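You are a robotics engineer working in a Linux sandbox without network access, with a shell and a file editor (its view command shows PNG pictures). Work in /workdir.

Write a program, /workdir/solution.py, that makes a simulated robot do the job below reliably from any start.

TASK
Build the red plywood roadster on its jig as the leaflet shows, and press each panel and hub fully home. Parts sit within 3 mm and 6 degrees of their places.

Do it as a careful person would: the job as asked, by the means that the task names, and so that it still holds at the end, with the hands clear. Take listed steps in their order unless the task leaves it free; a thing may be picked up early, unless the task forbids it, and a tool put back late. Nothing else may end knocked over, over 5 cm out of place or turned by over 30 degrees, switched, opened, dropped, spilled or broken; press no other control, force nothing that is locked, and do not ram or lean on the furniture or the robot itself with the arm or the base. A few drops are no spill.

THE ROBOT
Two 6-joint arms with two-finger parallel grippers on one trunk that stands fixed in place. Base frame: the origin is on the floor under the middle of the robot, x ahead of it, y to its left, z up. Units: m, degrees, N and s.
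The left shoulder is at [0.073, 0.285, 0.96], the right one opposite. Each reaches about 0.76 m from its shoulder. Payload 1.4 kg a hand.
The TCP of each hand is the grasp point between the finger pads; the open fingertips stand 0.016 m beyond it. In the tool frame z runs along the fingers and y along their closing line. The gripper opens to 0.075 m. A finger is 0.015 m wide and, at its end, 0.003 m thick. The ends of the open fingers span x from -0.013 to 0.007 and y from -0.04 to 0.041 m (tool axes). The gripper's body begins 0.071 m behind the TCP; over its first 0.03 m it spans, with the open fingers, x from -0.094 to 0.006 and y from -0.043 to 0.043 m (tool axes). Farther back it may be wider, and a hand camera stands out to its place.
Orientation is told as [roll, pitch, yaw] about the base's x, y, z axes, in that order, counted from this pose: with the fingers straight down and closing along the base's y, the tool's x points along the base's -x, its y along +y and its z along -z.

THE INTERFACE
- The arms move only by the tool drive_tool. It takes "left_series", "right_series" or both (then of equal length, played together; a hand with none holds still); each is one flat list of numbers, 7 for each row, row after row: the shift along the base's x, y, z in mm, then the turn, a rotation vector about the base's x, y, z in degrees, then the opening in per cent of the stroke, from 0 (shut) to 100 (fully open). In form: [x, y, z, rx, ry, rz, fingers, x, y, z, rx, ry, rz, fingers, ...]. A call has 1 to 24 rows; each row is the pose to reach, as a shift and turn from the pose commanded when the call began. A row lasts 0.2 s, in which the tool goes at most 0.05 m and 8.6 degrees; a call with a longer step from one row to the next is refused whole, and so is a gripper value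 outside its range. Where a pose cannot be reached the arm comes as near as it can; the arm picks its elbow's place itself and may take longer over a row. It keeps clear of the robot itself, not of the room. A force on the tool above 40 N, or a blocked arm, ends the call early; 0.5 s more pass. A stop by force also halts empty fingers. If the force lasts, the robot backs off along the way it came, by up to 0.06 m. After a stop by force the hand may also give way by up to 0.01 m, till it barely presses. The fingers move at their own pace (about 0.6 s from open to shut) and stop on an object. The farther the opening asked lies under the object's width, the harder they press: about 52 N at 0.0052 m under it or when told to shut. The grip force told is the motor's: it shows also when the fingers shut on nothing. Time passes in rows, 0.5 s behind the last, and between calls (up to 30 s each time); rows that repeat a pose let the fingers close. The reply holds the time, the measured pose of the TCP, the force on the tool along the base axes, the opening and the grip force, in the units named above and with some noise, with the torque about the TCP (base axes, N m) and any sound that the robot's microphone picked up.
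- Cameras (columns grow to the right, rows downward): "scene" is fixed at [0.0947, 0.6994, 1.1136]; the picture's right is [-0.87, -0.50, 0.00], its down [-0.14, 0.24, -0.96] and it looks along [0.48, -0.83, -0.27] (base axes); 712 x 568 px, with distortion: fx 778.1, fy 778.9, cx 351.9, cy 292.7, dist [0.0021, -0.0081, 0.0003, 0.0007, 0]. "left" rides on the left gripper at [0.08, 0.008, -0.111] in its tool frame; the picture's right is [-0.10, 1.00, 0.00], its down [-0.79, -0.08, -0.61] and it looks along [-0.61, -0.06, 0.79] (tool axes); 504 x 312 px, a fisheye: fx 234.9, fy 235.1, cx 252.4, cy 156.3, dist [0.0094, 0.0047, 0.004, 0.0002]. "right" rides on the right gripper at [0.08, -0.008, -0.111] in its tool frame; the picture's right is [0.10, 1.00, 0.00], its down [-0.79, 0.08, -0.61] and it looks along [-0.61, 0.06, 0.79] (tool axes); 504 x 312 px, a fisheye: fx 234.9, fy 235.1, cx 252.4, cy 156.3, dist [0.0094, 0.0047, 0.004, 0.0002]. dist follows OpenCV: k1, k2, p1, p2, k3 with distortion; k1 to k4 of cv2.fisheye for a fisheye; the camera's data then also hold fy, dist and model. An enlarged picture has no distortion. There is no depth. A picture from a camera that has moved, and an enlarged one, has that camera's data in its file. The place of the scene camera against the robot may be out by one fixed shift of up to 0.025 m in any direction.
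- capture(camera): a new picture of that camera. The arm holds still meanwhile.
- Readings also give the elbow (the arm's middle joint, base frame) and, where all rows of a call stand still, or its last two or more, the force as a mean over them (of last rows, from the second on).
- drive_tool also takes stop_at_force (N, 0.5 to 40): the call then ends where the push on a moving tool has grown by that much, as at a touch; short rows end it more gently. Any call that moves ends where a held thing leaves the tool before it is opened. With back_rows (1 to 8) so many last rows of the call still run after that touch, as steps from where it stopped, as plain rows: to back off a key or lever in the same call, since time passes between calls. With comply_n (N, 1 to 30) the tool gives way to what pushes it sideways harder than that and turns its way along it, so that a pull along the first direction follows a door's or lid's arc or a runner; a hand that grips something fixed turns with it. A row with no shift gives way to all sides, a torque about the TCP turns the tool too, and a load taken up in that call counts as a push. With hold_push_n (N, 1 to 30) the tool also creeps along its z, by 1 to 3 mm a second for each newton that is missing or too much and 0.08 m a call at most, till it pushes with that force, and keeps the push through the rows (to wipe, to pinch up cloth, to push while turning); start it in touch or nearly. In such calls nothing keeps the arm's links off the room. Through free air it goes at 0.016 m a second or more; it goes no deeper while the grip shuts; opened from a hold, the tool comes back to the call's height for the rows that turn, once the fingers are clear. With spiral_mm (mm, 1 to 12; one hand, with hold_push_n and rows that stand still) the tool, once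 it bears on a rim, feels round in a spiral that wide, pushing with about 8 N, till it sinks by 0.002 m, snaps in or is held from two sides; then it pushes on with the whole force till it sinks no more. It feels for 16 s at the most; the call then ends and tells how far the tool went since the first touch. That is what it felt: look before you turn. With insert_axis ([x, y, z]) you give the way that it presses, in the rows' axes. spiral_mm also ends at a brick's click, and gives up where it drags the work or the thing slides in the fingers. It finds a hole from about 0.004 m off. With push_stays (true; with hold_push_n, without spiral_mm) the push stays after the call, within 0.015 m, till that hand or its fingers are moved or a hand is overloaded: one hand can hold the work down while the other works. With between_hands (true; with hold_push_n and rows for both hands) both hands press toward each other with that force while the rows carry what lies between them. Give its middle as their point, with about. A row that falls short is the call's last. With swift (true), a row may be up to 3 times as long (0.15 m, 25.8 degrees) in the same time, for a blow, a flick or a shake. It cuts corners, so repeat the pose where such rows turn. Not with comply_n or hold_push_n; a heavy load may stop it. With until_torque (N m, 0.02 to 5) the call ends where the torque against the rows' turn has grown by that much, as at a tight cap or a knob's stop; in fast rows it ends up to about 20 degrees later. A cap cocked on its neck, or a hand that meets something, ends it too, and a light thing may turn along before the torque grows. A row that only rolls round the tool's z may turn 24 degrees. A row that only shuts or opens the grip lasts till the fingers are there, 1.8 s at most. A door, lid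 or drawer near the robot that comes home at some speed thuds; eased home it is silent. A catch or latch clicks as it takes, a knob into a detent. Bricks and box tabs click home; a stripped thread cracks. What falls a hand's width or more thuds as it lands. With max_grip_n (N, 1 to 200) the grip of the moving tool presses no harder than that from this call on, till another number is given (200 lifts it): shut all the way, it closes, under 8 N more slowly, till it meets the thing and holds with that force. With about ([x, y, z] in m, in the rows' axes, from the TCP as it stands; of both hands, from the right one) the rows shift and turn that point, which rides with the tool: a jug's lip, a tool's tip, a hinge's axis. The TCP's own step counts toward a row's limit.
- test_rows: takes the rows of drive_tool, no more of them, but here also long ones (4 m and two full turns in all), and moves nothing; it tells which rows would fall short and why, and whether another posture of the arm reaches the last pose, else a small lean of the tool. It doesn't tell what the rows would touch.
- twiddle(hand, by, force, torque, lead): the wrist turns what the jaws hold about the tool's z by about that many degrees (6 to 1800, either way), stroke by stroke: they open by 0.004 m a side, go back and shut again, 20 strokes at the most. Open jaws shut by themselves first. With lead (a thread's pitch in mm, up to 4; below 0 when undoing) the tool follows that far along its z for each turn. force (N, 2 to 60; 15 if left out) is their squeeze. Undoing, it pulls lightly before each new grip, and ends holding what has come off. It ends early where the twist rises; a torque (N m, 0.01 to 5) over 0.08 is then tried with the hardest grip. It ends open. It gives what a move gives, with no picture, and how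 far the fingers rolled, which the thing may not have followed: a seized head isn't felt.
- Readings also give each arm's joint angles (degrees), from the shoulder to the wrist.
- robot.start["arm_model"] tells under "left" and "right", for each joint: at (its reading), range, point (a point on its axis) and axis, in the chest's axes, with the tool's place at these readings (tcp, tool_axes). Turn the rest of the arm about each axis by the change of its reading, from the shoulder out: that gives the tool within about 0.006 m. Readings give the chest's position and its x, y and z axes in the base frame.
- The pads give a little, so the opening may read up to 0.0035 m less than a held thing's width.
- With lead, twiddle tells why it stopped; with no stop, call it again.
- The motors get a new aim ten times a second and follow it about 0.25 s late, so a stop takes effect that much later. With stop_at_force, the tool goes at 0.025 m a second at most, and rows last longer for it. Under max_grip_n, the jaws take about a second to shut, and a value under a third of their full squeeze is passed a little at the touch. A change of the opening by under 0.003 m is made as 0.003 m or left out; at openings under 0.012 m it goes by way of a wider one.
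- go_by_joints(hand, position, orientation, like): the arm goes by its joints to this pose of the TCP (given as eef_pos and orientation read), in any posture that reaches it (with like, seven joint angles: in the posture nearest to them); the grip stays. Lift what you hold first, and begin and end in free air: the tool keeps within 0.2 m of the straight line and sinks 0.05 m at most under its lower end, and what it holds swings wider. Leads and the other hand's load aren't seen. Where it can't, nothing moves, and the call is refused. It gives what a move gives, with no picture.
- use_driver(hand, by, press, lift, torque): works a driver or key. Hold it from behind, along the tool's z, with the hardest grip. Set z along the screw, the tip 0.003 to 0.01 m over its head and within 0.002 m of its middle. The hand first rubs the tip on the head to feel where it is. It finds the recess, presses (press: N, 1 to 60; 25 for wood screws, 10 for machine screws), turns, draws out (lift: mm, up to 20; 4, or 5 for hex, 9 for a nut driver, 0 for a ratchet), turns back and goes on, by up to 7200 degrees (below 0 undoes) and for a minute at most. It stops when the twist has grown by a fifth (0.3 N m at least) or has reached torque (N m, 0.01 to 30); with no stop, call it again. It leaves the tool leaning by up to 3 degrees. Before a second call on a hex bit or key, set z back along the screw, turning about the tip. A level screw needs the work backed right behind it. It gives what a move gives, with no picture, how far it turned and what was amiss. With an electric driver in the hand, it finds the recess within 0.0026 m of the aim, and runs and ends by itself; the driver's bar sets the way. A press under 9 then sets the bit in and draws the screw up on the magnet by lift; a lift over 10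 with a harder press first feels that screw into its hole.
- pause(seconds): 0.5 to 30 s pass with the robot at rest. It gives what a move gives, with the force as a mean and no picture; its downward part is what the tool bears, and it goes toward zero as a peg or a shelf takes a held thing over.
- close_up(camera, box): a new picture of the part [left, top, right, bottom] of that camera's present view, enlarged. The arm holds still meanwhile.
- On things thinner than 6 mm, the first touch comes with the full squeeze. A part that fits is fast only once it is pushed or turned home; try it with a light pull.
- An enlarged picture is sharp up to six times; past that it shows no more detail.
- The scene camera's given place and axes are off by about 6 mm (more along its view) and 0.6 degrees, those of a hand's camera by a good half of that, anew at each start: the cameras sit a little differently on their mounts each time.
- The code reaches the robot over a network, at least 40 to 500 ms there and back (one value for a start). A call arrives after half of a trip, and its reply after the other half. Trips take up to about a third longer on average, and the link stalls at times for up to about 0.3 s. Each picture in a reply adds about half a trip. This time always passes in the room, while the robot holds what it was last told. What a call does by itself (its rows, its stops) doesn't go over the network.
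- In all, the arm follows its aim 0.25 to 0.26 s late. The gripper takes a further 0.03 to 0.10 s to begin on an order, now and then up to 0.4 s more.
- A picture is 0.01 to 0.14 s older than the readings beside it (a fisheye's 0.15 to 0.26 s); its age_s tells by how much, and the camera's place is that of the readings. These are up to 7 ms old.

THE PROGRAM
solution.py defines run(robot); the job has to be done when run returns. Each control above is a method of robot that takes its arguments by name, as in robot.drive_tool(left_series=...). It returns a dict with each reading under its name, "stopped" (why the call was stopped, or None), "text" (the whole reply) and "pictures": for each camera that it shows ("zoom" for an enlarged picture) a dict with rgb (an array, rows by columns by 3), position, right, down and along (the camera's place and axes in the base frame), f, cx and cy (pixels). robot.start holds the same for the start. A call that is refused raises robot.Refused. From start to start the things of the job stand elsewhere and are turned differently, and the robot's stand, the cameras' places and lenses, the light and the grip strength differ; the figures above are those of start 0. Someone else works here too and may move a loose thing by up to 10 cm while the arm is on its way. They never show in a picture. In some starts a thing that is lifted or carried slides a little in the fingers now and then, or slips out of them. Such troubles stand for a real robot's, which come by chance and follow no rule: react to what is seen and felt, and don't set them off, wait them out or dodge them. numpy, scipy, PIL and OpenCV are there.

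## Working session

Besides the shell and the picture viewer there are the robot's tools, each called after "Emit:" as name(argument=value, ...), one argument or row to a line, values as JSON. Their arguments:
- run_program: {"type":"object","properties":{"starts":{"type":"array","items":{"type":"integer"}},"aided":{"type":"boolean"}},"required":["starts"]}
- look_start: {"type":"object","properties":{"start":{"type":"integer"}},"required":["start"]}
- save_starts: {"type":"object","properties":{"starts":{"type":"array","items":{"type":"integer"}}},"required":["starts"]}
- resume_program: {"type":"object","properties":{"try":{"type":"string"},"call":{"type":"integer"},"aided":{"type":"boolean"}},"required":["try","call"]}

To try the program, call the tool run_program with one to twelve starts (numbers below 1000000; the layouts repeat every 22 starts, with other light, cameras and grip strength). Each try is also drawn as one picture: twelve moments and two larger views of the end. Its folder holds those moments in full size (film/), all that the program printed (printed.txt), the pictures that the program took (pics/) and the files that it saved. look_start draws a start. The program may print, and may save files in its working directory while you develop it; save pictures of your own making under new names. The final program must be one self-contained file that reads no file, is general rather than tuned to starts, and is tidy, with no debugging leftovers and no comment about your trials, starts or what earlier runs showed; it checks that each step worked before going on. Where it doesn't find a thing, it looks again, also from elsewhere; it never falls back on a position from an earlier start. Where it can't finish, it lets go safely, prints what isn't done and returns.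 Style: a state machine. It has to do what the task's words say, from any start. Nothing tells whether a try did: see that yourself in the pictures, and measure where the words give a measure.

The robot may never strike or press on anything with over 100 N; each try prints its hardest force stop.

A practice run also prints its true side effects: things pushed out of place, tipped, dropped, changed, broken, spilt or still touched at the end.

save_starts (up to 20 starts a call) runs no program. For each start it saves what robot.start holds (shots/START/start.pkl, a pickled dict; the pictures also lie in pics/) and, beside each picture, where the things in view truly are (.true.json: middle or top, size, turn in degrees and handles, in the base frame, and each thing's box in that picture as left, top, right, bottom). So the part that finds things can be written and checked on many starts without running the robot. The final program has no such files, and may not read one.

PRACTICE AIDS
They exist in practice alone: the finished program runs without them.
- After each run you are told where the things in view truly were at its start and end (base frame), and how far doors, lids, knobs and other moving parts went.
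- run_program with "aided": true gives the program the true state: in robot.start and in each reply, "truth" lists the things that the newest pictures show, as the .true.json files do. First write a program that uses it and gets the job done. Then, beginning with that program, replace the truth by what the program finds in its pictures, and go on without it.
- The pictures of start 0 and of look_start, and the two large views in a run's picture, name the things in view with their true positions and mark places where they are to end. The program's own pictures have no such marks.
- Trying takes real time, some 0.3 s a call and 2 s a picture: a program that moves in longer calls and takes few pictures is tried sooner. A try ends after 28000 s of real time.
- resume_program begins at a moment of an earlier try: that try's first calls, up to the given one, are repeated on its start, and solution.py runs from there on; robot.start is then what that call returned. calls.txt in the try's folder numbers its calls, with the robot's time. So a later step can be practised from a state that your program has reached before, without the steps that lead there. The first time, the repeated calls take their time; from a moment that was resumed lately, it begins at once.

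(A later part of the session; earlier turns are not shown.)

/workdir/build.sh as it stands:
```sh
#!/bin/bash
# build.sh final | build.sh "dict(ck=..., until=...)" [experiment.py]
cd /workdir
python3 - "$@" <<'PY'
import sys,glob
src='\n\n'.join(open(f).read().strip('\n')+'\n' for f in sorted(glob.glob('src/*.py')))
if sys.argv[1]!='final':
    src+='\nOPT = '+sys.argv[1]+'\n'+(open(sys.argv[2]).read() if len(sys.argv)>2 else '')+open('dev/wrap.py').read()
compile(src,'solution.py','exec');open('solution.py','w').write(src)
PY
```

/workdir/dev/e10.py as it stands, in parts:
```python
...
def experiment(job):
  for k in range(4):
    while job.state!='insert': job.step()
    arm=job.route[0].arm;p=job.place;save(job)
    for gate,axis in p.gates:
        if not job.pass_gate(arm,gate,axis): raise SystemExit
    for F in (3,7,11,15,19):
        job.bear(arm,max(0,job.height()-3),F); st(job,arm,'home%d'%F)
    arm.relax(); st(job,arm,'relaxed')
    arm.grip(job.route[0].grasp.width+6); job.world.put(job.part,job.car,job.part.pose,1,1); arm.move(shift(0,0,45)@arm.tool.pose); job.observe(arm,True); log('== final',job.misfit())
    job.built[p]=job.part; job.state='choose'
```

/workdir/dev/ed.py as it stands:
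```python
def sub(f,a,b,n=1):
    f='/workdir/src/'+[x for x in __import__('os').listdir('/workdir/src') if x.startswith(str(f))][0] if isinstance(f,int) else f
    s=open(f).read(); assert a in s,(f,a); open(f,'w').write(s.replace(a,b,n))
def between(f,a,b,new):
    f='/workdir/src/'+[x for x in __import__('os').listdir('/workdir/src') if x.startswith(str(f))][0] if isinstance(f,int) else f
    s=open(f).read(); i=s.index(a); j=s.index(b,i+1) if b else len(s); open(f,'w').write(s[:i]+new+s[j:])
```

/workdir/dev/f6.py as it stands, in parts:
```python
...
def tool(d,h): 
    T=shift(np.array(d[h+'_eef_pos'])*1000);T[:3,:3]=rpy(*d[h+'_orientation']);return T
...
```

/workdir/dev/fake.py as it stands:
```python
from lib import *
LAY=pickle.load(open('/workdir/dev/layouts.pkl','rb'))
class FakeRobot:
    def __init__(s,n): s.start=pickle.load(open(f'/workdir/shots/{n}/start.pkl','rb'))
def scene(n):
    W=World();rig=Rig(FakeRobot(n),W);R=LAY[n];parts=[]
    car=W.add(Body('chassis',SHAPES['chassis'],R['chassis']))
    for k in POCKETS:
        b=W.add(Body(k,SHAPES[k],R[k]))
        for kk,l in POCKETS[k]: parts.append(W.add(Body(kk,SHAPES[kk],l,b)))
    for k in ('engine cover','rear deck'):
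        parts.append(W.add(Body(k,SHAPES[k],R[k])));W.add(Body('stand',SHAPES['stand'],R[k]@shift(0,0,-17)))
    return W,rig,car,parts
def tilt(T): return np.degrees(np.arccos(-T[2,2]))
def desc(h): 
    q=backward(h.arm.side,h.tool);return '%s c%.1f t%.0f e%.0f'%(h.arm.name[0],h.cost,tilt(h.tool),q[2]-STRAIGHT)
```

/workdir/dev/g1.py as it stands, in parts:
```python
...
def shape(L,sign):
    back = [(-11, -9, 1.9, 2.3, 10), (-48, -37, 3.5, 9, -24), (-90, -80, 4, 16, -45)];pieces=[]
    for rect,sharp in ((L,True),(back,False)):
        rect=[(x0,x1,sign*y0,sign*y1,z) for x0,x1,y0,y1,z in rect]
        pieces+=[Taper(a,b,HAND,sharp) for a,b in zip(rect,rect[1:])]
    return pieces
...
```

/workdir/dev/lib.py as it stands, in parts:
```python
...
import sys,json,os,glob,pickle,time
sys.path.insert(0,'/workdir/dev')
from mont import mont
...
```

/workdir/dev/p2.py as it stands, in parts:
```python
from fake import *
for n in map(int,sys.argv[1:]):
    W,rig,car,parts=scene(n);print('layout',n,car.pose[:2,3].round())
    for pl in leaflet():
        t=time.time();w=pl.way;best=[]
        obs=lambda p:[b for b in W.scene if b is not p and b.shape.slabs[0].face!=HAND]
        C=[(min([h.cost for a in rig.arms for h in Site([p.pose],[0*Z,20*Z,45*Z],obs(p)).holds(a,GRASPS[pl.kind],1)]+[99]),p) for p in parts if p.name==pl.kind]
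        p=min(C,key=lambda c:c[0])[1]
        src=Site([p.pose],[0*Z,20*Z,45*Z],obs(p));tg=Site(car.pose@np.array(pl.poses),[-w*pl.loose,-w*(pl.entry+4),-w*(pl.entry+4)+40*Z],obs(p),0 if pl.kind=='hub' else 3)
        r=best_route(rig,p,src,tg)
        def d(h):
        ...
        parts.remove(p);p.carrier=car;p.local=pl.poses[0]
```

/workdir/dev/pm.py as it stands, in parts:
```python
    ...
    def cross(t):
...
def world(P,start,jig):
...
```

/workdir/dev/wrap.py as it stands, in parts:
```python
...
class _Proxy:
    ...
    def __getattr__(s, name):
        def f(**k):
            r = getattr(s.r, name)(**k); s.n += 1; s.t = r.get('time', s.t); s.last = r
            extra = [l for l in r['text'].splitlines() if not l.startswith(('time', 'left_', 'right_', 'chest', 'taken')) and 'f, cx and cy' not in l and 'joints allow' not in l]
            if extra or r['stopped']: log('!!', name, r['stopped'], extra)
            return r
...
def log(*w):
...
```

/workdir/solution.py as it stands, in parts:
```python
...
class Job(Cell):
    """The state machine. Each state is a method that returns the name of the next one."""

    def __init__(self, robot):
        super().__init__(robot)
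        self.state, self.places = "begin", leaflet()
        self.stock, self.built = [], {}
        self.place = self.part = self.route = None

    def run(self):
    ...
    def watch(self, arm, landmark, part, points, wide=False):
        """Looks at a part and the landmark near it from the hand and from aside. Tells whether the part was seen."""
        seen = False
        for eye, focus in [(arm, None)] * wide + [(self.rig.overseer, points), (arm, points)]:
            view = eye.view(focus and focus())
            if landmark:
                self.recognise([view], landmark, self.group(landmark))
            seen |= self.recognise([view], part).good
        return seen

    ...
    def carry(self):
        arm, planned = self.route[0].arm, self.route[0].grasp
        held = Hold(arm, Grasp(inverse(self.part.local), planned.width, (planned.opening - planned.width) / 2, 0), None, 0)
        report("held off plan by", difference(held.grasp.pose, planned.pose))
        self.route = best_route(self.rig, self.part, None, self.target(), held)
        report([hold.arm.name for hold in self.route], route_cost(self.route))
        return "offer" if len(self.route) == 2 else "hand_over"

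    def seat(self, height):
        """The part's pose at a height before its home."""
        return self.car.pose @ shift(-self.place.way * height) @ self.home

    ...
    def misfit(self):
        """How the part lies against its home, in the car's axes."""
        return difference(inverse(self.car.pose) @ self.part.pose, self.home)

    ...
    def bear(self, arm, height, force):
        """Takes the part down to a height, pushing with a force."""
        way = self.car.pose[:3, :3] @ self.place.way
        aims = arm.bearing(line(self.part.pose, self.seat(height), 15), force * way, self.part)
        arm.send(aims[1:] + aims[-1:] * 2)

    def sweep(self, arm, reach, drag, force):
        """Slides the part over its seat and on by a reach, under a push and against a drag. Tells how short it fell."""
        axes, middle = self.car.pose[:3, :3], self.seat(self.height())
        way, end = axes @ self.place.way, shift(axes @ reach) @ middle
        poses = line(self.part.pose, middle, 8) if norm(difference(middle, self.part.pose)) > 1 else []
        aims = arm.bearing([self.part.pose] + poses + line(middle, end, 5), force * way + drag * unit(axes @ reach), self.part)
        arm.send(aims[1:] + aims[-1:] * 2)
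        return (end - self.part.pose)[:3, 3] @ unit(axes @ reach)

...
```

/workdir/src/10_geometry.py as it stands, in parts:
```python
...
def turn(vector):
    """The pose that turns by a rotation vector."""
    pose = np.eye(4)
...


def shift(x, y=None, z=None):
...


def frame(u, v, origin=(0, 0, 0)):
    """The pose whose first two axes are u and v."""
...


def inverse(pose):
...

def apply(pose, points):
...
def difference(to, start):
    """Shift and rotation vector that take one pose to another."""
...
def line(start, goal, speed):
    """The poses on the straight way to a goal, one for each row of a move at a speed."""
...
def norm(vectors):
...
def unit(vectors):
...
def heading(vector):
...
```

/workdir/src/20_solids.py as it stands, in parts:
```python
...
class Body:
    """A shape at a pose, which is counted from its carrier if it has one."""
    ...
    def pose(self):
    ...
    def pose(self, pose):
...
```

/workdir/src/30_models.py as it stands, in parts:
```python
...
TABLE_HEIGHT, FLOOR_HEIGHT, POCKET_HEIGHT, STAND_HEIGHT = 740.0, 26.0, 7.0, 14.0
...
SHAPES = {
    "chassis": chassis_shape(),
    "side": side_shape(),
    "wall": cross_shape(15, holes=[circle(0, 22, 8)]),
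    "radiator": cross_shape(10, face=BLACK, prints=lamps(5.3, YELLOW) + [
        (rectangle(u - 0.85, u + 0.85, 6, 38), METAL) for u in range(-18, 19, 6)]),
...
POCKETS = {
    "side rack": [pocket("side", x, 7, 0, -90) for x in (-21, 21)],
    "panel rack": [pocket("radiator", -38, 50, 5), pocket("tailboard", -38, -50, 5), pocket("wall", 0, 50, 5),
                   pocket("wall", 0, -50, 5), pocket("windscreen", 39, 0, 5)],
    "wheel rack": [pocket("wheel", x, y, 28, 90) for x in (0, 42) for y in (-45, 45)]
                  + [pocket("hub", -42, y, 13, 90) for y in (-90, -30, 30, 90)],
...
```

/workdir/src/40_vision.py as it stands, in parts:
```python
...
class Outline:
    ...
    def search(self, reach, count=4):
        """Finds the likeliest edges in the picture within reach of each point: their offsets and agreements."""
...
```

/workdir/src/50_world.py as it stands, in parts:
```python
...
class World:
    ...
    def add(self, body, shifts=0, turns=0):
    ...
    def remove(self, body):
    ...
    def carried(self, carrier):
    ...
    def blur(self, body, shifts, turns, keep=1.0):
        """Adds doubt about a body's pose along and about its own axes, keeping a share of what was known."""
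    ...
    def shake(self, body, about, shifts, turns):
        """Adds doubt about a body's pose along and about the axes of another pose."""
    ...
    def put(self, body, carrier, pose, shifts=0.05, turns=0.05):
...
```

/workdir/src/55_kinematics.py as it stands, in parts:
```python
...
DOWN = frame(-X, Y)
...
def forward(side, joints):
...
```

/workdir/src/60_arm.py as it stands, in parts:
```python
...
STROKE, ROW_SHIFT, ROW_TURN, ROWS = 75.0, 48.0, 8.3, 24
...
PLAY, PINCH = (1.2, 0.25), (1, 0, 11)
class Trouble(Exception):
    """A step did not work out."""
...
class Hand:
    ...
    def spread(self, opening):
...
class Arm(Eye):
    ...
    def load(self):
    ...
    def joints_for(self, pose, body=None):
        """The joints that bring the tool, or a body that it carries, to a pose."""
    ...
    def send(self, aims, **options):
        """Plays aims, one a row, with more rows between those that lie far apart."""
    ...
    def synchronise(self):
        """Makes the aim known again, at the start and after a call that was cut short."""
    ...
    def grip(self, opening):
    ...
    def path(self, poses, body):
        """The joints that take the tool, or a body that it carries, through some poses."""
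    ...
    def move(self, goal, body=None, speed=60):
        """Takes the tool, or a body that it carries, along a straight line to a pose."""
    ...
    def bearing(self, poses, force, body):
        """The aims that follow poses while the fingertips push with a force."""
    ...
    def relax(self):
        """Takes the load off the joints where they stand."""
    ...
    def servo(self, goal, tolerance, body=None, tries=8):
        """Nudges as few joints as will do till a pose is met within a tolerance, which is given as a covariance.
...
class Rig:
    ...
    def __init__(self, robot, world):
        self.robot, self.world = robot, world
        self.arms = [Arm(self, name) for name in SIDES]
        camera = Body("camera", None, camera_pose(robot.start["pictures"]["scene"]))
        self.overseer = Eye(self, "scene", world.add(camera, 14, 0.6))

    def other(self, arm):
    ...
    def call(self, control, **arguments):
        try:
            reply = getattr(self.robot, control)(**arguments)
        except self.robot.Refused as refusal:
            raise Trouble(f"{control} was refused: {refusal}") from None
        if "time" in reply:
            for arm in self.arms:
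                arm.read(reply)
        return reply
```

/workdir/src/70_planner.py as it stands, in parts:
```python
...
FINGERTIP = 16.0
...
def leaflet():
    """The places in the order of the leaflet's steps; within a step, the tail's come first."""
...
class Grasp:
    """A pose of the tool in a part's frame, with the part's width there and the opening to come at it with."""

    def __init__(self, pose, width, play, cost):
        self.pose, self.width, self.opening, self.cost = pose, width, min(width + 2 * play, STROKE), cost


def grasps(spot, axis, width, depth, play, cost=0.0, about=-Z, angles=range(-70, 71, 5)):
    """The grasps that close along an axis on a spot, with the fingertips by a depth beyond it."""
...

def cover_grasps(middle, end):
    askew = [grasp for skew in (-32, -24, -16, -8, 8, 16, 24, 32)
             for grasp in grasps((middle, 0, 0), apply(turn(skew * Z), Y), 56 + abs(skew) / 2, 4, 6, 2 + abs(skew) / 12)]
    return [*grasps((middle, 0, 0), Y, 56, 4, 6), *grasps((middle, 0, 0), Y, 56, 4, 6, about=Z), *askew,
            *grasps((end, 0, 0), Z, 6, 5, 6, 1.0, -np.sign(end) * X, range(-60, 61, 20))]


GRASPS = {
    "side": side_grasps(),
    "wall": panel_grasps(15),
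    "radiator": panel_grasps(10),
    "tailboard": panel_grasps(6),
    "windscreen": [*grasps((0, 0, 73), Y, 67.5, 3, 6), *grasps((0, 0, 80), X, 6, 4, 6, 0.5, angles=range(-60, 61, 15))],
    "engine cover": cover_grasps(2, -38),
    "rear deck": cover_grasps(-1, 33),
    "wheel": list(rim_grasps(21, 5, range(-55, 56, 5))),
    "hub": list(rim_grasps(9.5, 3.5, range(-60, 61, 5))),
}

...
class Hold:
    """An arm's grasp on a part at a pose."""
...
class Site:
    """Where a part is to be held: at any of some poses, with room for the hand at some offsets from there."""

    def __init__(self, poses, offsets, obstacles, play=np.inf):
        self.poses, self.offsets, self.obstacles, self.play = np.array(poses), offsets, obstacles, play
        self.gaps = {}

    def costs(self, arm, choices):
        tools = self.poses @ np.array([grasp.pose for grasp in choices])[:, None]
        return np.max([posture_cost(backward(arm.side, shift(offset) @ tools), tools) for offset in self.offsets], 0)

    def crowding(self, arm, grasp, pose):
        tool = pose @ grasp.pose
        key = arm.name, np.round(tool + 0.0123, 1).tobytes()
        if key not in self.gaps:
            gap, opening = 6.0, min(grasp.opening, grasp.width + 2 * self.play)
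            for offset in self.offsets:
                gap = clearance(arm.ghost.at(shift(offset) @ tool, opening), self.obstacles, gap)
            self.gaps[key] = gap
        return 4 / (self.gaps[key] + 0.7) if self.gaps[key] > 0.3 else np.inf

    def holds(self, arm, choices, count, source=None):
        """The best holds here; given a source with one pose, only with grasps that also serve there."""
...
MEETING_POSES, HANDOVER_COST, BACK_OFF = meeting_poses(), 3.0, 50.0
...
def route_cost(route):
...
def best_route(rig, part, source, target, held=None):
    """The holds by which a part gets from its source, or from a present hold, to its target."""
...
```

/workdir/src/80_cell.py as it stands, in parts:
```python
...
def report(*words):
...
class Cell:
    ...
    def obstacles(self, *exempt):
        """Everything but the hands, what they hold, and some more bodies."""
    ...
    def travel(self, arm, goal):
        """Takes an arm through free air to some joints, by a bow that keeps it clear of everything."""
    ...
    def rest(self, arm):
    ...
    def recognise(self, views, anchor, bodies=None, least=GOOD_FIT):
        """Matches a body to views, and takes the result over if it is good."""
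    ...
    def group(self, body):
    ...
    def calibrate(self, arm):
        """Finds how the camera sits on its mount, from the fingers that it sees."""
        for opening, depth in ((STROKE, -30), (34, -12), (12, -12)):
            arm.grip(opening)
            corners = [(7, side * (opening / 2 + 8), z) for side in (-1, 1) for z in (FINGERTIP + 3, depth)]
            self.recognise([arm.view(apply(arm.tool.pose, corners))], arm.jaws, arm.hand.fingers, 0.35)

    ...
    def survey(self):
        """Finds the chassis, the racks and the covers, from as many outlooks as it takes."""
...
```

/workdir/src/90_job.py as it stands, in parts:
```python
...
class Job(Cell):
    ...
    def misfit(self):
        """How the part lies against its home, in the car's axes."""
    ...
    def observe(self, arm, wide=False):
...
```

```bash
cd /workdir && grep -E '==|!!|Error' runs/020_start3/log.txt | cut -c1-200
```

```text
[8 8s] == (330, 450, 0, (0, 0, -1)) row 23 F 36.4 dq [ 0.1  8.7  4.  -9.7 -4.1  0.1] dx [-18. -22. -58.  -5.   1.   0.] n 65 [-1.2 -0.4 38.6]
[8 8s] == (330, 450, 0, (0, 0, -1)) row 24 F 38.0 dq [  0.1   9.    4.1 -10.1  -4.3   0.1] dx [-19. -23. -60.  -5.   1.   0.] n 67 [-1.2 -0.4 38.6]
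[16 17s] !! drive_tool stopped in row 23 (left hand): the arm was blocked (hand on something outside); the commanded pose is now the measured one ['stops so far: 1', 'stopped in row 23 (left hand): th
[16 17s] == (450, 480, 0, (0, 0, -1)) row 22 F 34.9 dq [ 0.1 11.9  5.1 -8.9 -3.6  0.1] dx [ -42.  -29. -103.   -6.    6.    0.] n 115 [ 2.5 -0.7  5.3]
[16 17s] == (450, 480, 0, (0, 0, -1)) row 23 F 36.4 dq [ 0.1 12.3  5.3 -9.2 -3.8  0.1] dx [ -44.  -31. -107.   -7.    6.    0.] n 119 [ 2.5 -0.7  5.3]
[17 18s] !! go_by_joints None ['stops so far: 1']
[18 19s] !! drive_tool None ['stops so far: 1']
[19 20s] !! drive_tool None ['stops so far: 1']
[20 21s] !! drive_tool None ['stops so far: 1']
[21 22s] !! drive_tool None ['stops so far: 1']
[22 23s] !! drive_tool None ['stops so far: 1']
[23 25s] !! drive_tool stopped in row 22 (left hand): the arm was blocked (hand on something outside); the commanded pose is now the measured one ['stops so far: 2', 'stopped in row 22 (left hand): th
[23 25s] == (600, 480, 35, (0, 0, -1)) row 21 F 26.3 dq [ 0.1 11.9  6.  13.8  2.6  0. ] dx [-149.  -49. -128.   -9.   31.    1.] n 202 [0.5 0.4 3.6]
[23 25s] == (600, 480, 35, (0, 0, -1)) row 22 F 27.6 dq [ 0.1 12.4  6.3 14.5  2.8  0. ] dx [-156.  -51. -131.   -9.   32.    1.] n 210 [0.5 0.4 3.6]
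[24 25s] !! go_by_joints None ['stops so far: 2']
[25 26s] !! drive_tool None ['stops so far: 2']
[26 27s] !! drive_tool None ['stops so far: 2']
[27 29s] !! drive_tool None ['stops so far: 2']
[28 29s] !! drive_tool None ['stops so far: 2']
[29 30s] !! drive_tool None ['stops so far: 2']
[30 33s] !! drive_tool stopped in row 24 (left hand): the arm was blocked (hand on something outside); the commanded pose is now the measured one ['stops so far: 3', 'stopped in row 24 (left hand): th
[30 33s] == (600, 480, 35, (0.5, 0.2, -1)) row 23 F 36.4 dq [-0.3 11.4  1.5 -5.8  4.9 -1.7] dx [ -41.    4. -104.    2.    8.    1.] n 112 [-4.1 -0.4  6.5]
[30 33s] == (600, 480, 35, (0.5, 0.2, -1)) row 24 F 38.0 dq [-0.3 11.9  1.6 -6.   5.1 -1.8] dx [ -44.    4. -108.    2.    9.    1.] n 116 [-4.1 -0.4  6.5]
[31 33s] !! go_by_joints None ['stops so far: 3']
[32 34s] !! drive_tool None ['stops so far: 3']
[33 35s] !! drive_tool None ['stops so far: 3']
[34 37s] !! drive_tool None ['stops so far: 3']
[35 38s] !! drive_tool None ['stops so far: 3']
[36 38s] !! drive_tool None ['stops so far: 3']
[37 40s] !! drive_tool stopped in row 18 (left hand): the arm was blocked (hand on something outside); the commanded pose is now the measured one ['stops so far: 4', 'stopped in row 18 (left hand): th
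[37 40s] == (730, 450, 55, (0, 0, -1)) row 17 F 21.5 dq [ 0.1 12.2  4.4 20.4  2.1  0. ] dx [-164.  -39. -184.   -8.   36.    1.] n 249 [-2.6 -1.4  1.2]
[37 40s] == (730, 450, 55, (0, 0, -1)) row 18 F 22.7 dq [ 0.1 12.8  4.7 21.6  2.2  0. ] dx [-175.  -42. -191.   -9.   38.    1.] n 262 [-2.6 -1.4  1.2]
[38 40s] !! go_by_joints None ['stops so far: 4']
[39 42s] !! drive_tool None ['stops so far: 4']
[40 43s] !! drive_tool None ['stops so far: 4']
[41 44s] !! drive_tool None ['stops so far: 4']
[42 45s] !! drive_tool None ['stops so far: 4']
[43 45s] !! drive_tool None ['stops so far: 4']
[44 47s] !! drive_tool stopped in row 20 (left hand): the arm was blocked (hand on something outside); the commanded pose is now the measured one ['stops so far: 5', 'stopped in row 20 (left hand): th
[44 47s] == (730, 450, 55, (0.6, 0.1, -1)) row 19 F 30.2 dq [ 0.5 11.8  2.3 11.   3.4 -0.6] dx [-109.  -25. -163.   -4.   25.    1.] n 197 [-3.6 -0.5  2.4]
[44 47s] == (730, 450, 55, (0.6, 0.1, -1)) row 20 F 31.7 dq [ 0.5 12.3  2.5 11.4  3.5 -0.7] dx [-116.  -26. -169.   -4.   26.    1.] n 207 [-3.6 -0.5  2.4]
[45 48s] !! go_by_joints None ['stops so far: 5']
[46 49s] !! drive_tool None ['stops so far: 5']
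```

```bash
cd /workdir && cat > dev/e14.py <<'E'
def st(job,arm,tag):
    job.observe(arm); m=job.misfit(); log('==',tag,'seen',m.round(1),'z at axles',[round(m[2]-np.radians(m[4])*x,2) for x in (-70,70)],'F',arm.force,'w',arm.width)
def experiment(job):
    arm=job.route[0].arm;p=job.place;part=job.part
    g=inverse(part.local)
    for x in (62,-68):
        arm.relax(); arm.grip(22); job.world.put(part,job.car,part.pose,.5,.5); st(job,arm,'free')
        arm.move(part.pose@shift(x,0,2)@g); job.observe(arm); arm.servo(part.pose@shift(x,0,2)@g,spread((2,1,2),2)); arm.grip(0)
        job.world.put(part,arm.tool,part.pose,.5,.5)
        for F in (2,4,6,8,10,12,14):
            a=arm.bearing([arm.tool.pose],-F*Z,None)[0]; arm.send([a]*4); st(job,arm,'x%d F%d'%(x,F))
E
./build.sh "dict(ck='/workdir/runs/019_start3/ck0134.pkl', quiet=1)" dev/e14.py
```

```text
(no output)
```

Emit:
resume_program(
  try="019_start3",
  call=134,
)

```text
start 3: the program ran to its end; ended at 183 s after 5 calls; force stops 0; side effects: none; picture: runs/021_start3/film.png
truly, at the start (base frame, m): black road wheel middle [0.39, -0.28, 0.775], turned -100.0 degrees; black road wheel middle [0.375, -0.368, 0.775], turned -100.0 degrees; black road wheel middle [0.432, -0.286, 0.775], turned -100.0 degrees; black road wheel middle [0.417, -0.375, 0.775], turned -100.0 degrees; red body side middle [0.539, 0.185, 0.767], turned -154.0 degrees; red body side middle [0.577, 0.204, 0.767], turned -154.0 degrees; black radiator middle [0.352, 0.206, 0.775], turned -100.0 degrees; red tailboard middle [0.335, 0.108, 0.775], turned -100.0 degrees; pale cross wall middle [0.39, 0.2, 0.775], turned -100.0 degrees; pale cross wall middle [0.372, 0.101, 0.775], turned -100.0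 degrees; big windscreen middle [0.425, 0.143, 0.791], turned -100.0 degrees; striped engine cover middle [0.523, -0.329, 0.757], turned -109.0 degrees; red rear deck middle [0.607, -0.444, 0.757], turned -116.0 degrees; pale hub middle [0.356, -0.228, 0.76], turned 80.0 degrees; pale hub middle [0.346, -0.287, 0.76], turned 80.0 degrees; pale hub middle [0.336, -0.347, 0.76], turned 80.0 degrees
truly, at the end (base frame, m): black road wheel middle [0.39, -0.28, 0.775], turned -100.0 degrees; black road wheel middle [0.375, -0.368, 0.775], turned -100.0 degrees; black road wheel middle [0.432, -0.286, 0.775], turned -100.0 degrees; black road wheel middle [0.417, -0.375, 0.775], turned -100.0 degrees; red body side middle [0.464, -0.066, 0.786], turned -90.0 degrees; red body side middle [0.464, -0.133, 0.787], turned -90.0 degrees; black radiator middle [0.352, 0.206, 0.775], turned -100.0 degrees; red tailboard middle [0.335, 0.108, 0.775], turned -100.0 degrees; pale cross wall middle [0.39, 0.2, 0.775], turned -100.0 degrees; pale cross wall middle [0.372, 0.101, 0.775], turned -100.0 degrees; big windscreen middle [0.425, 0.143, 0.791], turned -100.0 degrees; striped engine cover middle [0.523, -0.329, 0.757], turned -109.0 degrees; red rear deck middle [0.607, -0.444, 0.757], turned -116.0 degrees; pale hub middle [0.356, -0.228, 0.76], turned 80.0 degrees; pale hub middle [0.346, -0.287, 0.76], turned 80.0 degrees; pale hub middle [0.336, -0.347, 0.76], turned 80.0 degrees
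<run_path>.Trouble: the left arm cannot reach that far
calls 139 real 16 sim 181.6
```

```bash
cd /workdir && grep -E '==|!!|Error' runs/021_start3/log.txt | cut -c1-200
```

```text
[139 16s] == free seen [ 0.  -0.2  1.1 -0.1  0.8  0. ] z at axles [np.float64(2.06), np.float64(0.21)] F [ 2.09 -2.89 -0.51] w 22.40
```

```bash
cd /workdir && cat > dev/e13.py <<'E'
import re
def experiment(job):
    arm=job.rig.arms[0]; arm.synchronise(); arm.grip(0)
    x,y,tilt=600,480,35
    for (top,nr,d) in [(16,5,0),(19,5,0),(22,6,0),(25,6,0),(30,7,0),(38,9,0),(38,6,.4),(30,6,.4),(24,6,.4)]:
        if not arm.in_step: arm.synchronise()
        P=shift(x,y,740)@turn(-tilt*Y)@DOWN@shift(0,0,-16)
        if top==16: job.travel(arm,arm.joints_for(shift(0,0,60)@P)) 
        arm.move(shift(0,0,12)@P)
        arm.send(arm.bearing(line(arm.tool.pose,shift(0,0,-3)@P,15),-1.0*Z,None)); arm.send([arm.aim]*2)
        Fs=np.r_[np.linspace(2,top,nr+1)[1:],[top]*14]
        aims=[arm.bearing([arm.tool.pose],F*np.array([d,d/3,-1]),None)[0] for F in Fs]
        q0=arm.joints; t0=_R.t
        try: arm.send(aims); k=len(aims); ok='ok'
        except Trouble as e: k=int(re.search(r'row (\d+)',str(e)).group(1)); ok='BLOCK'
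        i=min(k,len(aims))-1
        log('==',top,nr,d,ok,'row',k,'t %.1f'%(_R.t-t0),'F %.1f'%Fs[i],'dq',(aims[i]-q0).round(1),'n %.0f'%norm(difference(forward(1,aims[i]),forward(1,q0))[:3]),arm.force,'moved',(arm.joints-q0).round(1))
        if arm.in_step: arm.relax()
E
./build.sh "dict(quiet=1)" dev/e13.py; sed -i "s/and 'joints allow' not in l\]/and 'joints allow' not in l and not l.startswith('stops so')]/" dev/wrap.py
```

```text
(no output)
```

Emit:
run_program(
  starts=[3],
)

```text
start 3: the program ran to its end; ended at 99 s after 52 calls; force stops 0; side effects: none; picture: runs/022_start3/film.png
truly, at the start (base frame, m): black road wheel middle [0.39, -0.28, 0.775], turned -100.0 degrees; black road wheel middle [0.375, -0.368, 0.775], turned -100.0 degrees; black road wheel middle [0.432, -0.286, 0.775], turned -100.0 degrees; black road wheel middle [0.417, -0.375, 0.775], turned -100.0 degrees; red body side middle [0.539, 0.185, 0.767], turned -154.0 degrees; red body side middle [0.577, 0.204, 0.767], turned -154.0 degrees; black radiator middle [0.352, 0.206, 0.775], turned -100.0 degrees; red tailboard middle [0.335, 0.108, 0.775], turned -100.0 degrees; pale cross wall middle [0.39, 0.2, 0.775], turned -100.0 degrees; pale cross wall middle [0.372, 0.101, 0.775], turned -100.0 degrees; big windscreen middle [0.425, 0.143, 0.791], turned -100.0 degrees; striped engine cover middle [0.523, -0.329, 0.757], turned -109.0 degrees; red rear deck middle [0.607, -0.444, 0.757], turned -116.0 degrees; pale hub middle [0.356, -0.228, 0.76], turned 80.0 degrees; pale hub middle [0.346, -0.287, 0.76], turned 80.0 degrees; pale hub middle [0.336, -0.347, 0.76], turned 80.0 degrees
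truly, at the end (base frame, m): black road wheel middle [0.39, -0.28, 0.775], turned -100.0 degrees; black road wheel middle [0.375, -0.368, 0.775], turned -100.0 degrees; black road wheel middle [0.432, -0.286, 0.775], turned -100.0 degrees; black road wheel middle [0.417, -0.375, 0.775], turned -100.0 degrees; red body side middle [0.539, 0.185, 0.767], turned -154.0 degrees; red body side middle [0.577, 0.204, 0.767], turned -154.0 degrees; black radiator middle [0.352, 0.206, 0.775], turned -100.0 degrees; red tailboard middle [0.335, 0.108, 0.775], turned -100.0 degrees; pale cross wall middle [0.39, 0.2, 0.775], turned -100.0 degrees; pale cross wall middle [0.372, 0.101, 0.775], turned -100.0 degrees; big windscreen middle [0.425, 0.143, 0.791], turned -100.0 degrees; striped engine cover middle [0.523, -0.329, 0.757], turned -109.0 degrees; red rear deck middle [0.607, -0.444, 0.757], turned -116.0 degrees; pale hub middle [0.356, -0.228, 0.76], turned 80.0 degrees; pale hub middle [0.346, -0.287, 0.76], turned 80.0 degrees; pale hub middle [0.336, -0.347, 0.76], turned 80.0 degrees
calls 52 real 46 sim 98.5
```

```bash
cd /workdir && grep -E '==|Error' runs/022_start3/log.txt | cut -c1-200
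```

```text
[8 8s] == 16 5 0 ok row 19 t 4.4 F 16.0 dq [0.1 7.9 3.8 7.5 1.7 0. ] n 130 [-4.3  -0.82 20.57] moved [0.  0.2 0.2 0.5 0.3 0. ]
[14 13s] == 19 5 0 ok row 19 t 4.4 F 19.0 dq [0.1 9.1 4.5 9.4 2.  0. ] n 153 [-0.65  0.39 23.8 ] moved [-0.1  0.2  0.9  0.3  0.3  0.1]
[20 19s] == 22 6 0 BLOCK row 21 t 5.3 F 22.0 dq [ 0.1 10.2  5.2 11.   2.3  0. ] n 173 [-5.74 -1.73 26.29] moved [-0.1 -0.1  0.2  0.1  0.1  0. ]
[25 25s] == 25 6 0 BLOCK row 13 t 3.1 F 25.0 dq [ 0.1 11.4  5.9 12.7  2.7 -0. ] n 193 [-1.84 -0.5  26.5 ] moved [-0.1 -0.1  0.3  0.   0.1  0.1]
[30 28s] == 30 7 0 BLOCK row 9 t 2.4 F 30.0 dq [ 0.1 13.3  7.  15.8  3.2 -0. ] n 228 [-2.7 -1.1  3.1] moved [-0.1 -0.3  0.7 -0.6 -0.1 -0.1]
[35 32s] == 38 9 0 BLOCK row 9 t 2.3 F 38.0 dq [ 0.1 16.4  8.9 20.4  4.1 -0. ] n 278 [-0.5 -0.5  2.7] moved [0.  0.  0.3 0.  0.  0. ]
[40 36s] == 38 6 0.40 BLOCK row 7 t 2.0 F 38.0 dq [ 0.1 13.9  3.3 -1.   4.5 -1.3] n 161 [-4.  -1.4  6.8] moved [-0.1  0.1 -0.1  0.2  0.1  0.1]
[45 40s] == 30 6 0.40 BLOCK row 10 t 2.6 F 30.0 dq [ 0.1 11.3  2.3 -1.2  3.6 -1. ] n 127 [-16.13  -5.22  31.57] moved [-0.1  0.1 -0.5  0.6  0.   0.1]
[50 44s] == 24 6 0.40 ok row 20 t 4.7 F 24.0 dq [ 0.1  9.4  1.6 -1.2  2.8 -0.8] n 103 [-16.79  -5.21  27.38] moved [-0.1  0.6 -0.7  0.8  0.2  0. ]
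```

```bash
cd /workdir
cat > /tmp/ed1.py <<'E'
import sys; sys.path.insert(0,'/workdir/dev')
from ed import *
# grasps that turn the part as they close
sub(70,'''    """A pose of the tool in a part's frame, with the part's width there and the opening to come at it with."""

    def __init__(self, pose, width, play, cost):
        self.pose, self.width, self.opening, self.cost = pose, width, min(width + 2 * play, STROKE), cost
''','''    """A pose of the tool in a part's frame, with the part's width there and the opening to come at it with.
    Where the part turns as the fingers shut, the tool comes at it in another pose."""

    def __init__(self, pose, width, play, cost, approach=None):
        self.pose, self.width, self.opening, self.cost = pose, width, min(width + 2 * play, STROKE), cost
        self.approach = pose if approach is None else approach
''')
between(70,'def cover_grasps','GRASPS = {','''def cover_grasps(middle, end):
    square = [*grasps((middle, 0, 0), Y, 56, 4, 6), *grasps((middle, 0, 0), Y, 56, 4, 6, about=Z)]
    askew = [Grasp(grasp.pose, 56, 10, 2 + abs(skew) / 8, turn(skew * Z) @ grasp.pose)
             for grasp in square[:len(square) // 2] for skew in (-32, -24, -16, -8, 8, 16, 24, 32)]
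    return [*square, *askew, *grasps((end, 0, 0), Z, 6, 5, 6, 1.0, -np.sign(end) * X, range(-60, 61, 20))]


def hub_touches():
    """Poses in which the two fingertips bear on a face of a hub, on both sides of its hole."""
    for angle, face, lean in itertools.product(range(0, 360, 10), (1, -1), range(15, 61, 5)):
        axis = apply(turn(angle * Y), X)
        along = np.cross(Y, axis) * face * np.cos(np.radians(lean)) - Y * face * np.sin(np.radians(lean))
        pose = frame(np.cross(axis, along), axis, 3 * face * Y) @ shift(-5.5, 0, -FINGERTIP)
        yield Grasp(pose, 15, 0, abs(lean - 35) / 30)


HUB_TOUCHES = list(hub_touches())
''')
sub(70,'''    def __init__(self, poses, offsets, obstacles, play=np.inf):
        self.poses, self.offsets, self.obstacles, self.play = np.array(poses), offsets, obstacles, play
        self.gaps = {}

    def costs(self, arm, choices):
        tools = self.poses @ np.array([grasp.pose for grasp in choices])[:, None]
''','''    def __init__(self, poses, offsets, obstacles, play=None):
        self.poses, self.offsets, self.obstacles, self.play = np.array(poses), offsets, obstacles, play
        self.gaps = {}

    def tool(self, grasp):
        return grasp.approach if self.play is None else grasp.pose

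    def costs(self, arm, choices):
        tools = self.poses @ np.array([self.tool(grasp) for grasp in choices])[:, None]
''')
sub(70,'''        tool = pose @ grasp.pose
        key''','''        tool = pose @ self.tool(grasp)
        key''')
sub(70,'gap, opening = 6.0, min(grasp.opening, grasp.width + 2 * self.play)','gap, opening = 6.0, grasp.opening if self.play is None else grasp.width + 2 * self.play')
sub(70,'''    """Where a part is to be held: at any of some poses, with room for the hand at some offsets from there."""''','''    """Where a part is to be held: at any of some poses, with room for the hand at some offsets from there.
    The fingers come open to take it, or else hold it and are to let go with some play."""''')
sub(60,'''        if "time" in reply:''','''        self.snapped |= "snap" in reply["text"]
        if "time" in reply:''')
sub(60,'''        self.robot, self.world = robot, world
''','''        self.robot, self.world, self.snapped = robot, world, False
''')
sub(80,'((STROKE, -30), (34, -12), (12, -12))','((STROKE, -30), (34, -12))')
E
python3 /tmp/ed1.py
cat > src/90_job.py <<'E'
# --------------------------------------------------------------------------------------------------------------- job

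HOVER, LIFT = 4.0, 45.0
PUSHES = (10, 15, 20, 25, 30, 35)


class Job(Cell):
    """The state machine. Each state is a method that returns the name of the next one."""

    def __init__(self, robot):
        super().__init__(robot)
        self.state, self.places = "begin", leaflet()
        self.stock, self.built = [], {}
        self.place = self.part = self.route = self.home = None

    def run(self):
        while self.state:
            self.step()

    def step(self):
        self.state = getattr(self, self.state)()

    @property
    def car(self):
        return self.found["chassis"]

    @property
    def way(self):
        return self.car.pose[:3, :3] @ self.place.way

    def source(self, part):
        return Site([part.pose], [0 * Z, 20 * Z, LIFT * Z], self.obstacles(part))

    def target(self):
        place = self.place
        before = -self.way * (place.entry + HOVER)
        return Site(self.car.pose @ np.array(place.poses), [-self.way * place.loose, before, before + 35 * Z],
                    self.obstacles(self.part), 0 if place.kind == "hub" else 3)

    def begin(self):
        for arm in self.rig.arms:
            arm.synchronise()
        self.survey()
        for kind, body in self.found.items():
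            if kind in POCKETS:
                self.stock += self.world.carried(body)
            elif kind != "chassis":
                self.stock.append(body)
                self.world.add(Body("stand", SHAPES["stand"], body.pose @ shift(0, 0, -STAND_HEIGHT - 3)))
            report(kind, body.pose[:3, 3].round(), round(heading(body.pose[:, 0]), 1))
        return "choose"

    def choose(self):
        self.place = next((place for place in self.places if place not in self.built), None)
        if self.place is None:
            return "finish"
        options = []
        for self.part in [part for part in self.stock if part.name == self.place.kind]:
            route = best_route(self.rig, self.part, self.source(self.part), self.target())
            options.append((route_cost(route), self.part, route))
        cost, self.part, self.route = min(options, key=lambda option: option[0])
        report("==", self.place.name, round(cost, 1), [hold.arm.name for hold in self.route])
        self.rig.snapped = False
        return "pick"

    def watch(self, arm, landmark, part, points, wide=False):
        """Looks at a part and the landmark near it from the hand and from aside. Tells whether the part was seen."""
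        seen = False
        for eye, focus in [(arm, None)] * wide + [(self.rig.overseer, points), (arm, points)]:
            view = eye.view(focus and focus())
            if landmark:
                self.recognise([view], landmark, self.group(landmark))
            seen |= self.recognise([view], part).good
        return seen

    def around(self, pose, size):
        return apply(pose, np.array(list(itertools.product((-size, size), repeat=3))))

    def reach(self, hold, way, landmark, short=0):
        """Brings the open fingers to the part along a way."""
        part, arm, grasp = self.part, hold.arm, hold.grasp

        def goal(back):
            return shift(-way * back) @ part.pose @ grasp.approach

        arm.grip(grasp.opening)
        self.travel(arm, arm.joints_for(goal(LIFT)))
        self.watch(arm, landmark, part, lambda: part.probes, True)
        arm.move(goal(20))
        arm.servo(goal(20), spread((4, max(grasp.opening - grasp.width, 6) / 4, 4), (2, 3, 2), arm.tool.pose))
        arm.move(goal(short + 1), speed=30)
        self.watch(arm, landmark, part, lambda: self.around(goal(-5), 22))
        arm.servo(goal(short), spread((1.5, 1.0, 1.5), (1.5, 2, 1.5), arm.tool.pose))

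    def take(self, hold, way, landmark):
        """Shuts the fingers on the part."""
        part, arm, grasp = self.part, hold.arm, hold.grasp
        self.reach(hold, way, landmark)
        arm.grip(0)
        report("== width", arm.width, grasp.width)
        if abs(arm.width + 0.6 - grasp.width) > 3:
            raise Trouble(f"the fingers missed the {part.name}")
        local = inverse(arm.tool.pose) @ part.pose @ grasp.approach @ inverse(grasp.pose)
        axis = local[:3, :3] @ grasp.pose[:3, 1]
        local = turn(np.degrees(np.cross(axis, Y))) @ local
        local = shift(0, -apply(local, grasp.pose[:3, 3])[1], 0) @ local
        self.world.put(part, arm.tool, arm.tool.pose @ local)
        self.world.shake(part, arm.tool.pose @ shift(0, 0, 12), (1.0, 0.2, 1.0), (0.7, 2, 0.7))

    def pick(self):
        arm = self.route[0].arm
        self.rest(self.rig.other(arm))
        self.take(self.route[0], -Z, self.part.carrier)
        self.stock.remove(self.part)
        arm.move(shift(0, 0, 20) @ arm.tool.pose, speed=30)
        arm.move(shift(0, 0, LIFT - 20) @ arm.tool.pose)
        return "carry"

    def carry(self):
        arm, planned = self.route[0].arm, self.route[0].grasp
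        self.watch(arm, None, self.part, lambda: self.part.probes)
        held = Hold(arm, Grasp(inverse(self.part.local), planned.width, (planned.opening - planned.width) / 2, 0), None, 0)
        report("held off plan by", difference(held.grasp.pose, planned.pose))
        self.route = best_route(self.rig, self.part, None, self.target(), held)
        report([hold.arm.name for hold in self.route], route_cost(self.route))
        return "offer" if len(self.route) == 2 else "hand_over"

    def hand_over(self):
        given, taken = self.route[:2]
        giver, part = given.arm, self.part
        self.rest(taken.arm)
        self.travel(giver, giver.joints_for(taken.pose, part))
        self.world.shake(part, giver.tool.pose @ shift(PINCH), (1, 0.05, 1), (0.3, 2, 0.3))
        self.watch(giver, None, part, lambda: part.probes)
        self.take(taken, (part.pose @ taken.grasp.pose)[:3, 2], None)
        giver.grip(given.grasp.opening)
        giver.move(giver.tool.pose @ shift(0, 0, -BACK_OFF))
        self.rest(giver)
        self.route = self.route[1:]
        return "carry"

    def seat(self, height):
        """The part's pose at a height before its home."""
        return self.car.pose @ shift(-self.place.way * height) @ self.home

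    def offer(self):
        arm, place, part = self.route[0].arm, self.place, self.part
        self.home = min(place.poses, key=lambda pose: norm(difference(self.car.pose @ pose, self.route[-1].pose)))
        self.rest(self.rig.other(arm))
        self.travel(arm, arm.joints_for(shift(0, 0, 35) @ self.seat(place.entry + HOVER), part))
        self.observe(arm, True)
        arm.move(self.seat(place.entry + HOVER + (place.way @ Z != 0)), part)
        tolerance = spread(np.where(place.way, 3, 1.0), (1.2, 0.9, 0.7))
        for _ in range(2):
            self.observe(arm)
            if arm.servo(self.seat(place.entry + HOVER), tolerance, part, 5) == 0:
                break
        return "insert"

    def misfit(self):
        """How the part lies against its home, in the car's axes."""
        return difference(inverse(self.car.pose) @ self.part.pose, self.home)

    def height(self):
        return -self.misfit()[:3] @ self.place.way

    def observe(self, arm, wide=False):
        part = self.part
        self.world.blur(arm.play, 0.8, 0.3)
        if part.carrier is arm.tool:
            self.world.shake(part, arm.tool.pose @ shift(PINCH), (0.3, 0.05, 0.3), (0.2, 0.7, 0.2))
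        return self.watch(arm, self.car, part, lambda: np.vstack([part.probes, apply(self.seat(0), part.shape.probes)]), wide)

    def bear(self, arm, height, force):
        """Takes the part down to a height, pushing with a force."""
        aims = arm.bearing(line(self.part.pose, self.seat(height), 15), force * self.way, self.part)
        arm.send(aims[1:] + aims[-1:] * 2)

    def sweep(self, arm, reach, drag, force):
        """Slides the part over its seat and on by a reach, under a push and against a drag. Tells how short it fell."""
        axes, middle = self.car.pose[:3, :3], self.seat(self.height())
        end = shift(axes @ reach) @ middle
        poses = line(self.part.pose, middle, 8) if norm(difference(middle, self.part.pose)) > 1 else []
        aims = arm.bearing([self.part.pose] + poses + line(middle, end, 5), force * self.way + drag * unit(axes @ reach), self.part)
        arm.send(aims[1:] + aims[-1:] * 2)
        return (end - self.part.pose)[:3, 3] @ unit(axes @ reach)

    def pass_gate(self, arm, gate, axis):
        if self.height() > gate + 10:
            arm.move(self.seat(gate + 4), self.part, 30)
        self.bear(arm, min(self.height(), gate) - 4, 0.01)
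        drag = 0.5
        for attempt in range(10):
            self.observe(arm)
            report("  gate", gate, self.misfit().round(1), arm.force)
            if self.height() < gate - 2:
                return True
            sense = -np.sign(self.misfit()[:3] @ axis)
            short = self.sweep(arm, sense * (1.0 + 0.4 * attempt) * axis, drag, 2)
            report("  swept", sense, drag, self.misfit().round(1), arm.force)
            self.bear(arm, self.height() - 2, 2.5)
            drag = np.clip(drag + 0.2 * short, 0, 3)
        return False

    def insert(self):
        arm = self.route[0].arm
        for gate, axis in self.place.gates:
            if self.height() > gate - 2 and not self.pass_gate(arm, gate, axis):
                raise Trouble(f"the {self.place.name} does not go in")
        self.bear(arm, 0 if self.place.kind != "hub" else self.height() - 3, 2.5)
        self.observe(arm)
        report("  gate end", self.misfit().round(1), arm.force)
        return "let_go" if self.place.kind in ("wheel", "hub") else "press"

    def push(self, arm):
        """Pushes harder and harder, till the part snaps home."""
        for force in PUSHES:
            if self.rig.snapped:
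                break
            light, hard = (arm.bearing([arm.tool.pose], amount * self.way, None)[0] for amount in (2, force))
            try:
                arm.send([*np.linspace(light, hard, 4), hard, hard, hard, *np.linspace(hard, light, 4)[1:], light])
            except Trouble:
                arm.synchronise()
            report("== push", force, self.rig.snapped, self.misfit().round(1), arm.width)

    def press(self):
        self.push(self.route[0].arm)
        return "let_go"

    def let_go(self):
        arm, part = self.route[0].arm, self.part
        if self.place.kind == "hub":
            self.bear(arm, self.height(), 0.7)
        else:
            arm.relax()
            self.observe(arm)
        self.world.put(part, self.car, self.seat(0 if self.rig.snapped else self.height()), 0.1, 0.1)
        arm.grip(self.route[0].grasp.width + (4 if self.place.kind == "hub" else 6))
        if self.place.kind == "hub":
            arm.send(arm.bearing(line(arm.tool.pose, shift(0, 0, 14) @ arm.tool.pose, 20), 0.7 * self.way, None))
        arm.move(shift(0, 0, LIFT) @ arm.tool.pose)
        return "check"

    def check(self):
        arm, part = self.route[0].arm, self.part
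        self.world.blur(part, 1.5, 2)
        seen = self.observe(arm, True)
        report("== final", self.place.name, seen, self.rig.snapped, self.misfit().round(1))
        if self.place.kind == "hub" and not self.rig.snapped:
            return "press_hub"
        self.built[self.place] = part
        return "choose"

    def press_hub(self):
        part, out = self.part, -self.way
        site = Site([self.seat(0)], [0 * Z, 12 * out, 12 * out + 35 * Z], self.obstacles(part))
        touches = [touch for touch in HUB_TOUCHES if (self.home @ touch.pose)[:3, 2] @ self.place.way > 0]
        hold = min((hold for arm in self.rig.arms for hold in site.holds(arm, touches, 1)), key=lambda hold: hold.cost)
        arm, self.route = hold.arm, [hold]
        report("== press hub", arm.name, hold.cost)
        self.rest(self.rig.other(arm))
        arm.grip(hold.grasp.width)

        def goal(back):
            return self.seat(self.height() + back) @ hold.grasp.pose

        self.travel(arm, arm.joints_for(shift(0, 0, 35) @ goal(8)))
        self.observe(arm, True)
        arm.move(goal(6))
        for _ in range(2):
            self.observe(arm)
            if arm.servo(goal(4), spread((1.2, 2, 1.2), 3), None, 5) == 0:
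                break
        aims = arm.bearing(line(arm.tool.pose, self.seat(0) @ hold.grasp.pose, 15), 1.0 * self.way, None)
        arm.send(aims + aims[-1:] * 2)
        self.world.blur(part, (0.1, 3, 0.1), 1)
        self.observe(arm)
        report("== touched", self.misfit().round(1), difference(arm.tool.pose, goal(0)).round(1))
        self.push(arm)
        arm.relax()
        arm.move(shift(8 * out) @ arm.tool.pose, speed=30)
        arm.move(shift(0, 0, LIFT) @ arm.tool.pose)
        if not self.rig.snapped:
            raise Trouble("hub not home")
        self.world.put(part, self.car, self.seat(0), 0.1, 0.1)
        return "check"

    def finish(self):
        for arm in self.rig.arms:
            self.rest(arm)
        return None


def run(robot):
    Job(robot).run()
E
cat > dev/e15.py <<'E'
def experiment(job):
    n=int(os.getcwd().split('start')[-1].split('/')[0]) if 'start' in os.getcwd() else -1
    log('cwd',os.getcwd(),n)
    p=job.places
    if abs(_R.start['left_joint angles'][0]-47.8)<.3: job.places=[p[9],p[13],p[12],p[16],p[10],p[14]]
    job.run()
E
./build.sh "dict(quiet=1)" dev/e15.py; cd dev; timeout 500 python3 p2.py 0 2>&1 | tail -20; python3 -c "
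import pickle
for n in (0,3): print(pickle.load(open('/workdir/shots/%d/start.pkl'%n,'rb'))['left_joint angles'])"
```

```text
layout 0 [508. -51.]
[47.8, 24.5, 0.0, 69.4, 84.9, 90.6, 46.7]
[48.3, 24.7, 0.0, 74.9, 79.2, 90.7, 47.3]
```

```bash
cd /workdir && python3 - <<'E'
import pickle
L=pickle.load(open('dev/layouts.pkl','rb'))
d={n:pickle.load(open('/workdir/shots/%d/start.pkl'%n,'rb'))['left_eef_pos'] for n in range(20)}
open('dev/ident.py','w').write('_ID=%r\ndef which(): return min(_ID,key=lambda n:norm(np.array(_ID[n])-_R.start["left_eef_pos"]))\n'%{k:[round(float(x),4) for x in v] for k,v in d.items()})
for n in range(20):
    l=L[n]; print(n,{k:(int(v[0,3]),int(v[1,3])) for k,v in l.items() if k in('chassis','side rack','engine cover')} if isinstance(l,dict) else type(l))
E
cat dev/ident.py > dev/e15.py; cat >> dev/e15.py <<'E'
def experiment(job):
    n=which(); log('start',n)
    p=job.places
    if n in (0,1): job.places=[p[9],p[13],p[12],p[16],p[10],p[14]]
    else: job.places=p[:9]
    job.run()
E
./build.sh "dict(quiet=1)" dev/e15.py
```

```text
0 {'side rack': (599, 190), 'engine cover': (678, -229), 'chassis': (507, -50)}
1 {'side rack': (638, 293), 'engine cover': (667, -96), 'chassis': (508, 99)}
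2 {'side rack': (669, 362), 'engine cover': (671, -82), 'chassis': (557, 100)}
3 {'side rack': (558, 194), 'engine cover': (523, -329), 'chassis': (458, -101)}
4 {'side rack': (552, 377), 'engine cover': (658, -114), 'chassis': (508, 98)}
5 {'side rack': (589, 110), 'engine cover': (569, -245), 'chassis': (508, -98)}
6 {'side rack': (662, 216), 'engine cover': (615, -179), 'chassis': (558, -1)}
7 {'side rack': (688, 245), 'engine cover': (601, -169), 'chassis': (557, 0)}
8 {'side rack': (574, 96), 'engine cover': (624, -276), 'chassis': (507, -99)}
9 {'side rack': (654, 383), 'engine cover': (618, -5), 'chassis': (508, 99)}
10 {'side rack': (583, 312), 'engine cover': (687, -154), 'chassis': (507, 0)}
11 {'side rack': (585, 221), 'engine cover': (524, -155), 'chassis': (457, -50)}
12 {'side rack': (575, 190), 'engine cover': (604, -158), 'chassis': (508, 0)}
13 {'side rack': (660, 379), 'engine cover': (654, -19), 'chassis': (508, 99)}
14 {'side rack': (606, 279), 'engine cover': (638, -73), 'chassis': (507, 48)}
15 {'side rack': (614, 408), 'engine cover': (560, -30), 'chassis': (507, 99)}
16 {'side rack': (626, 163), 'engine cover': (585, -223), 'chassis': (508, -98)}
17 {'side rack': (553, 308), 'engine cover': (558, -130), 'chassis': (458, 48)}
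18 {'side rack': (642, 191), 'engine cover': (636, -135), 'chassis': (558, -1)}
19 {'side rack': (697, 128), 'engine cover': (688, -217), 'chassis': (558, -100)}
```

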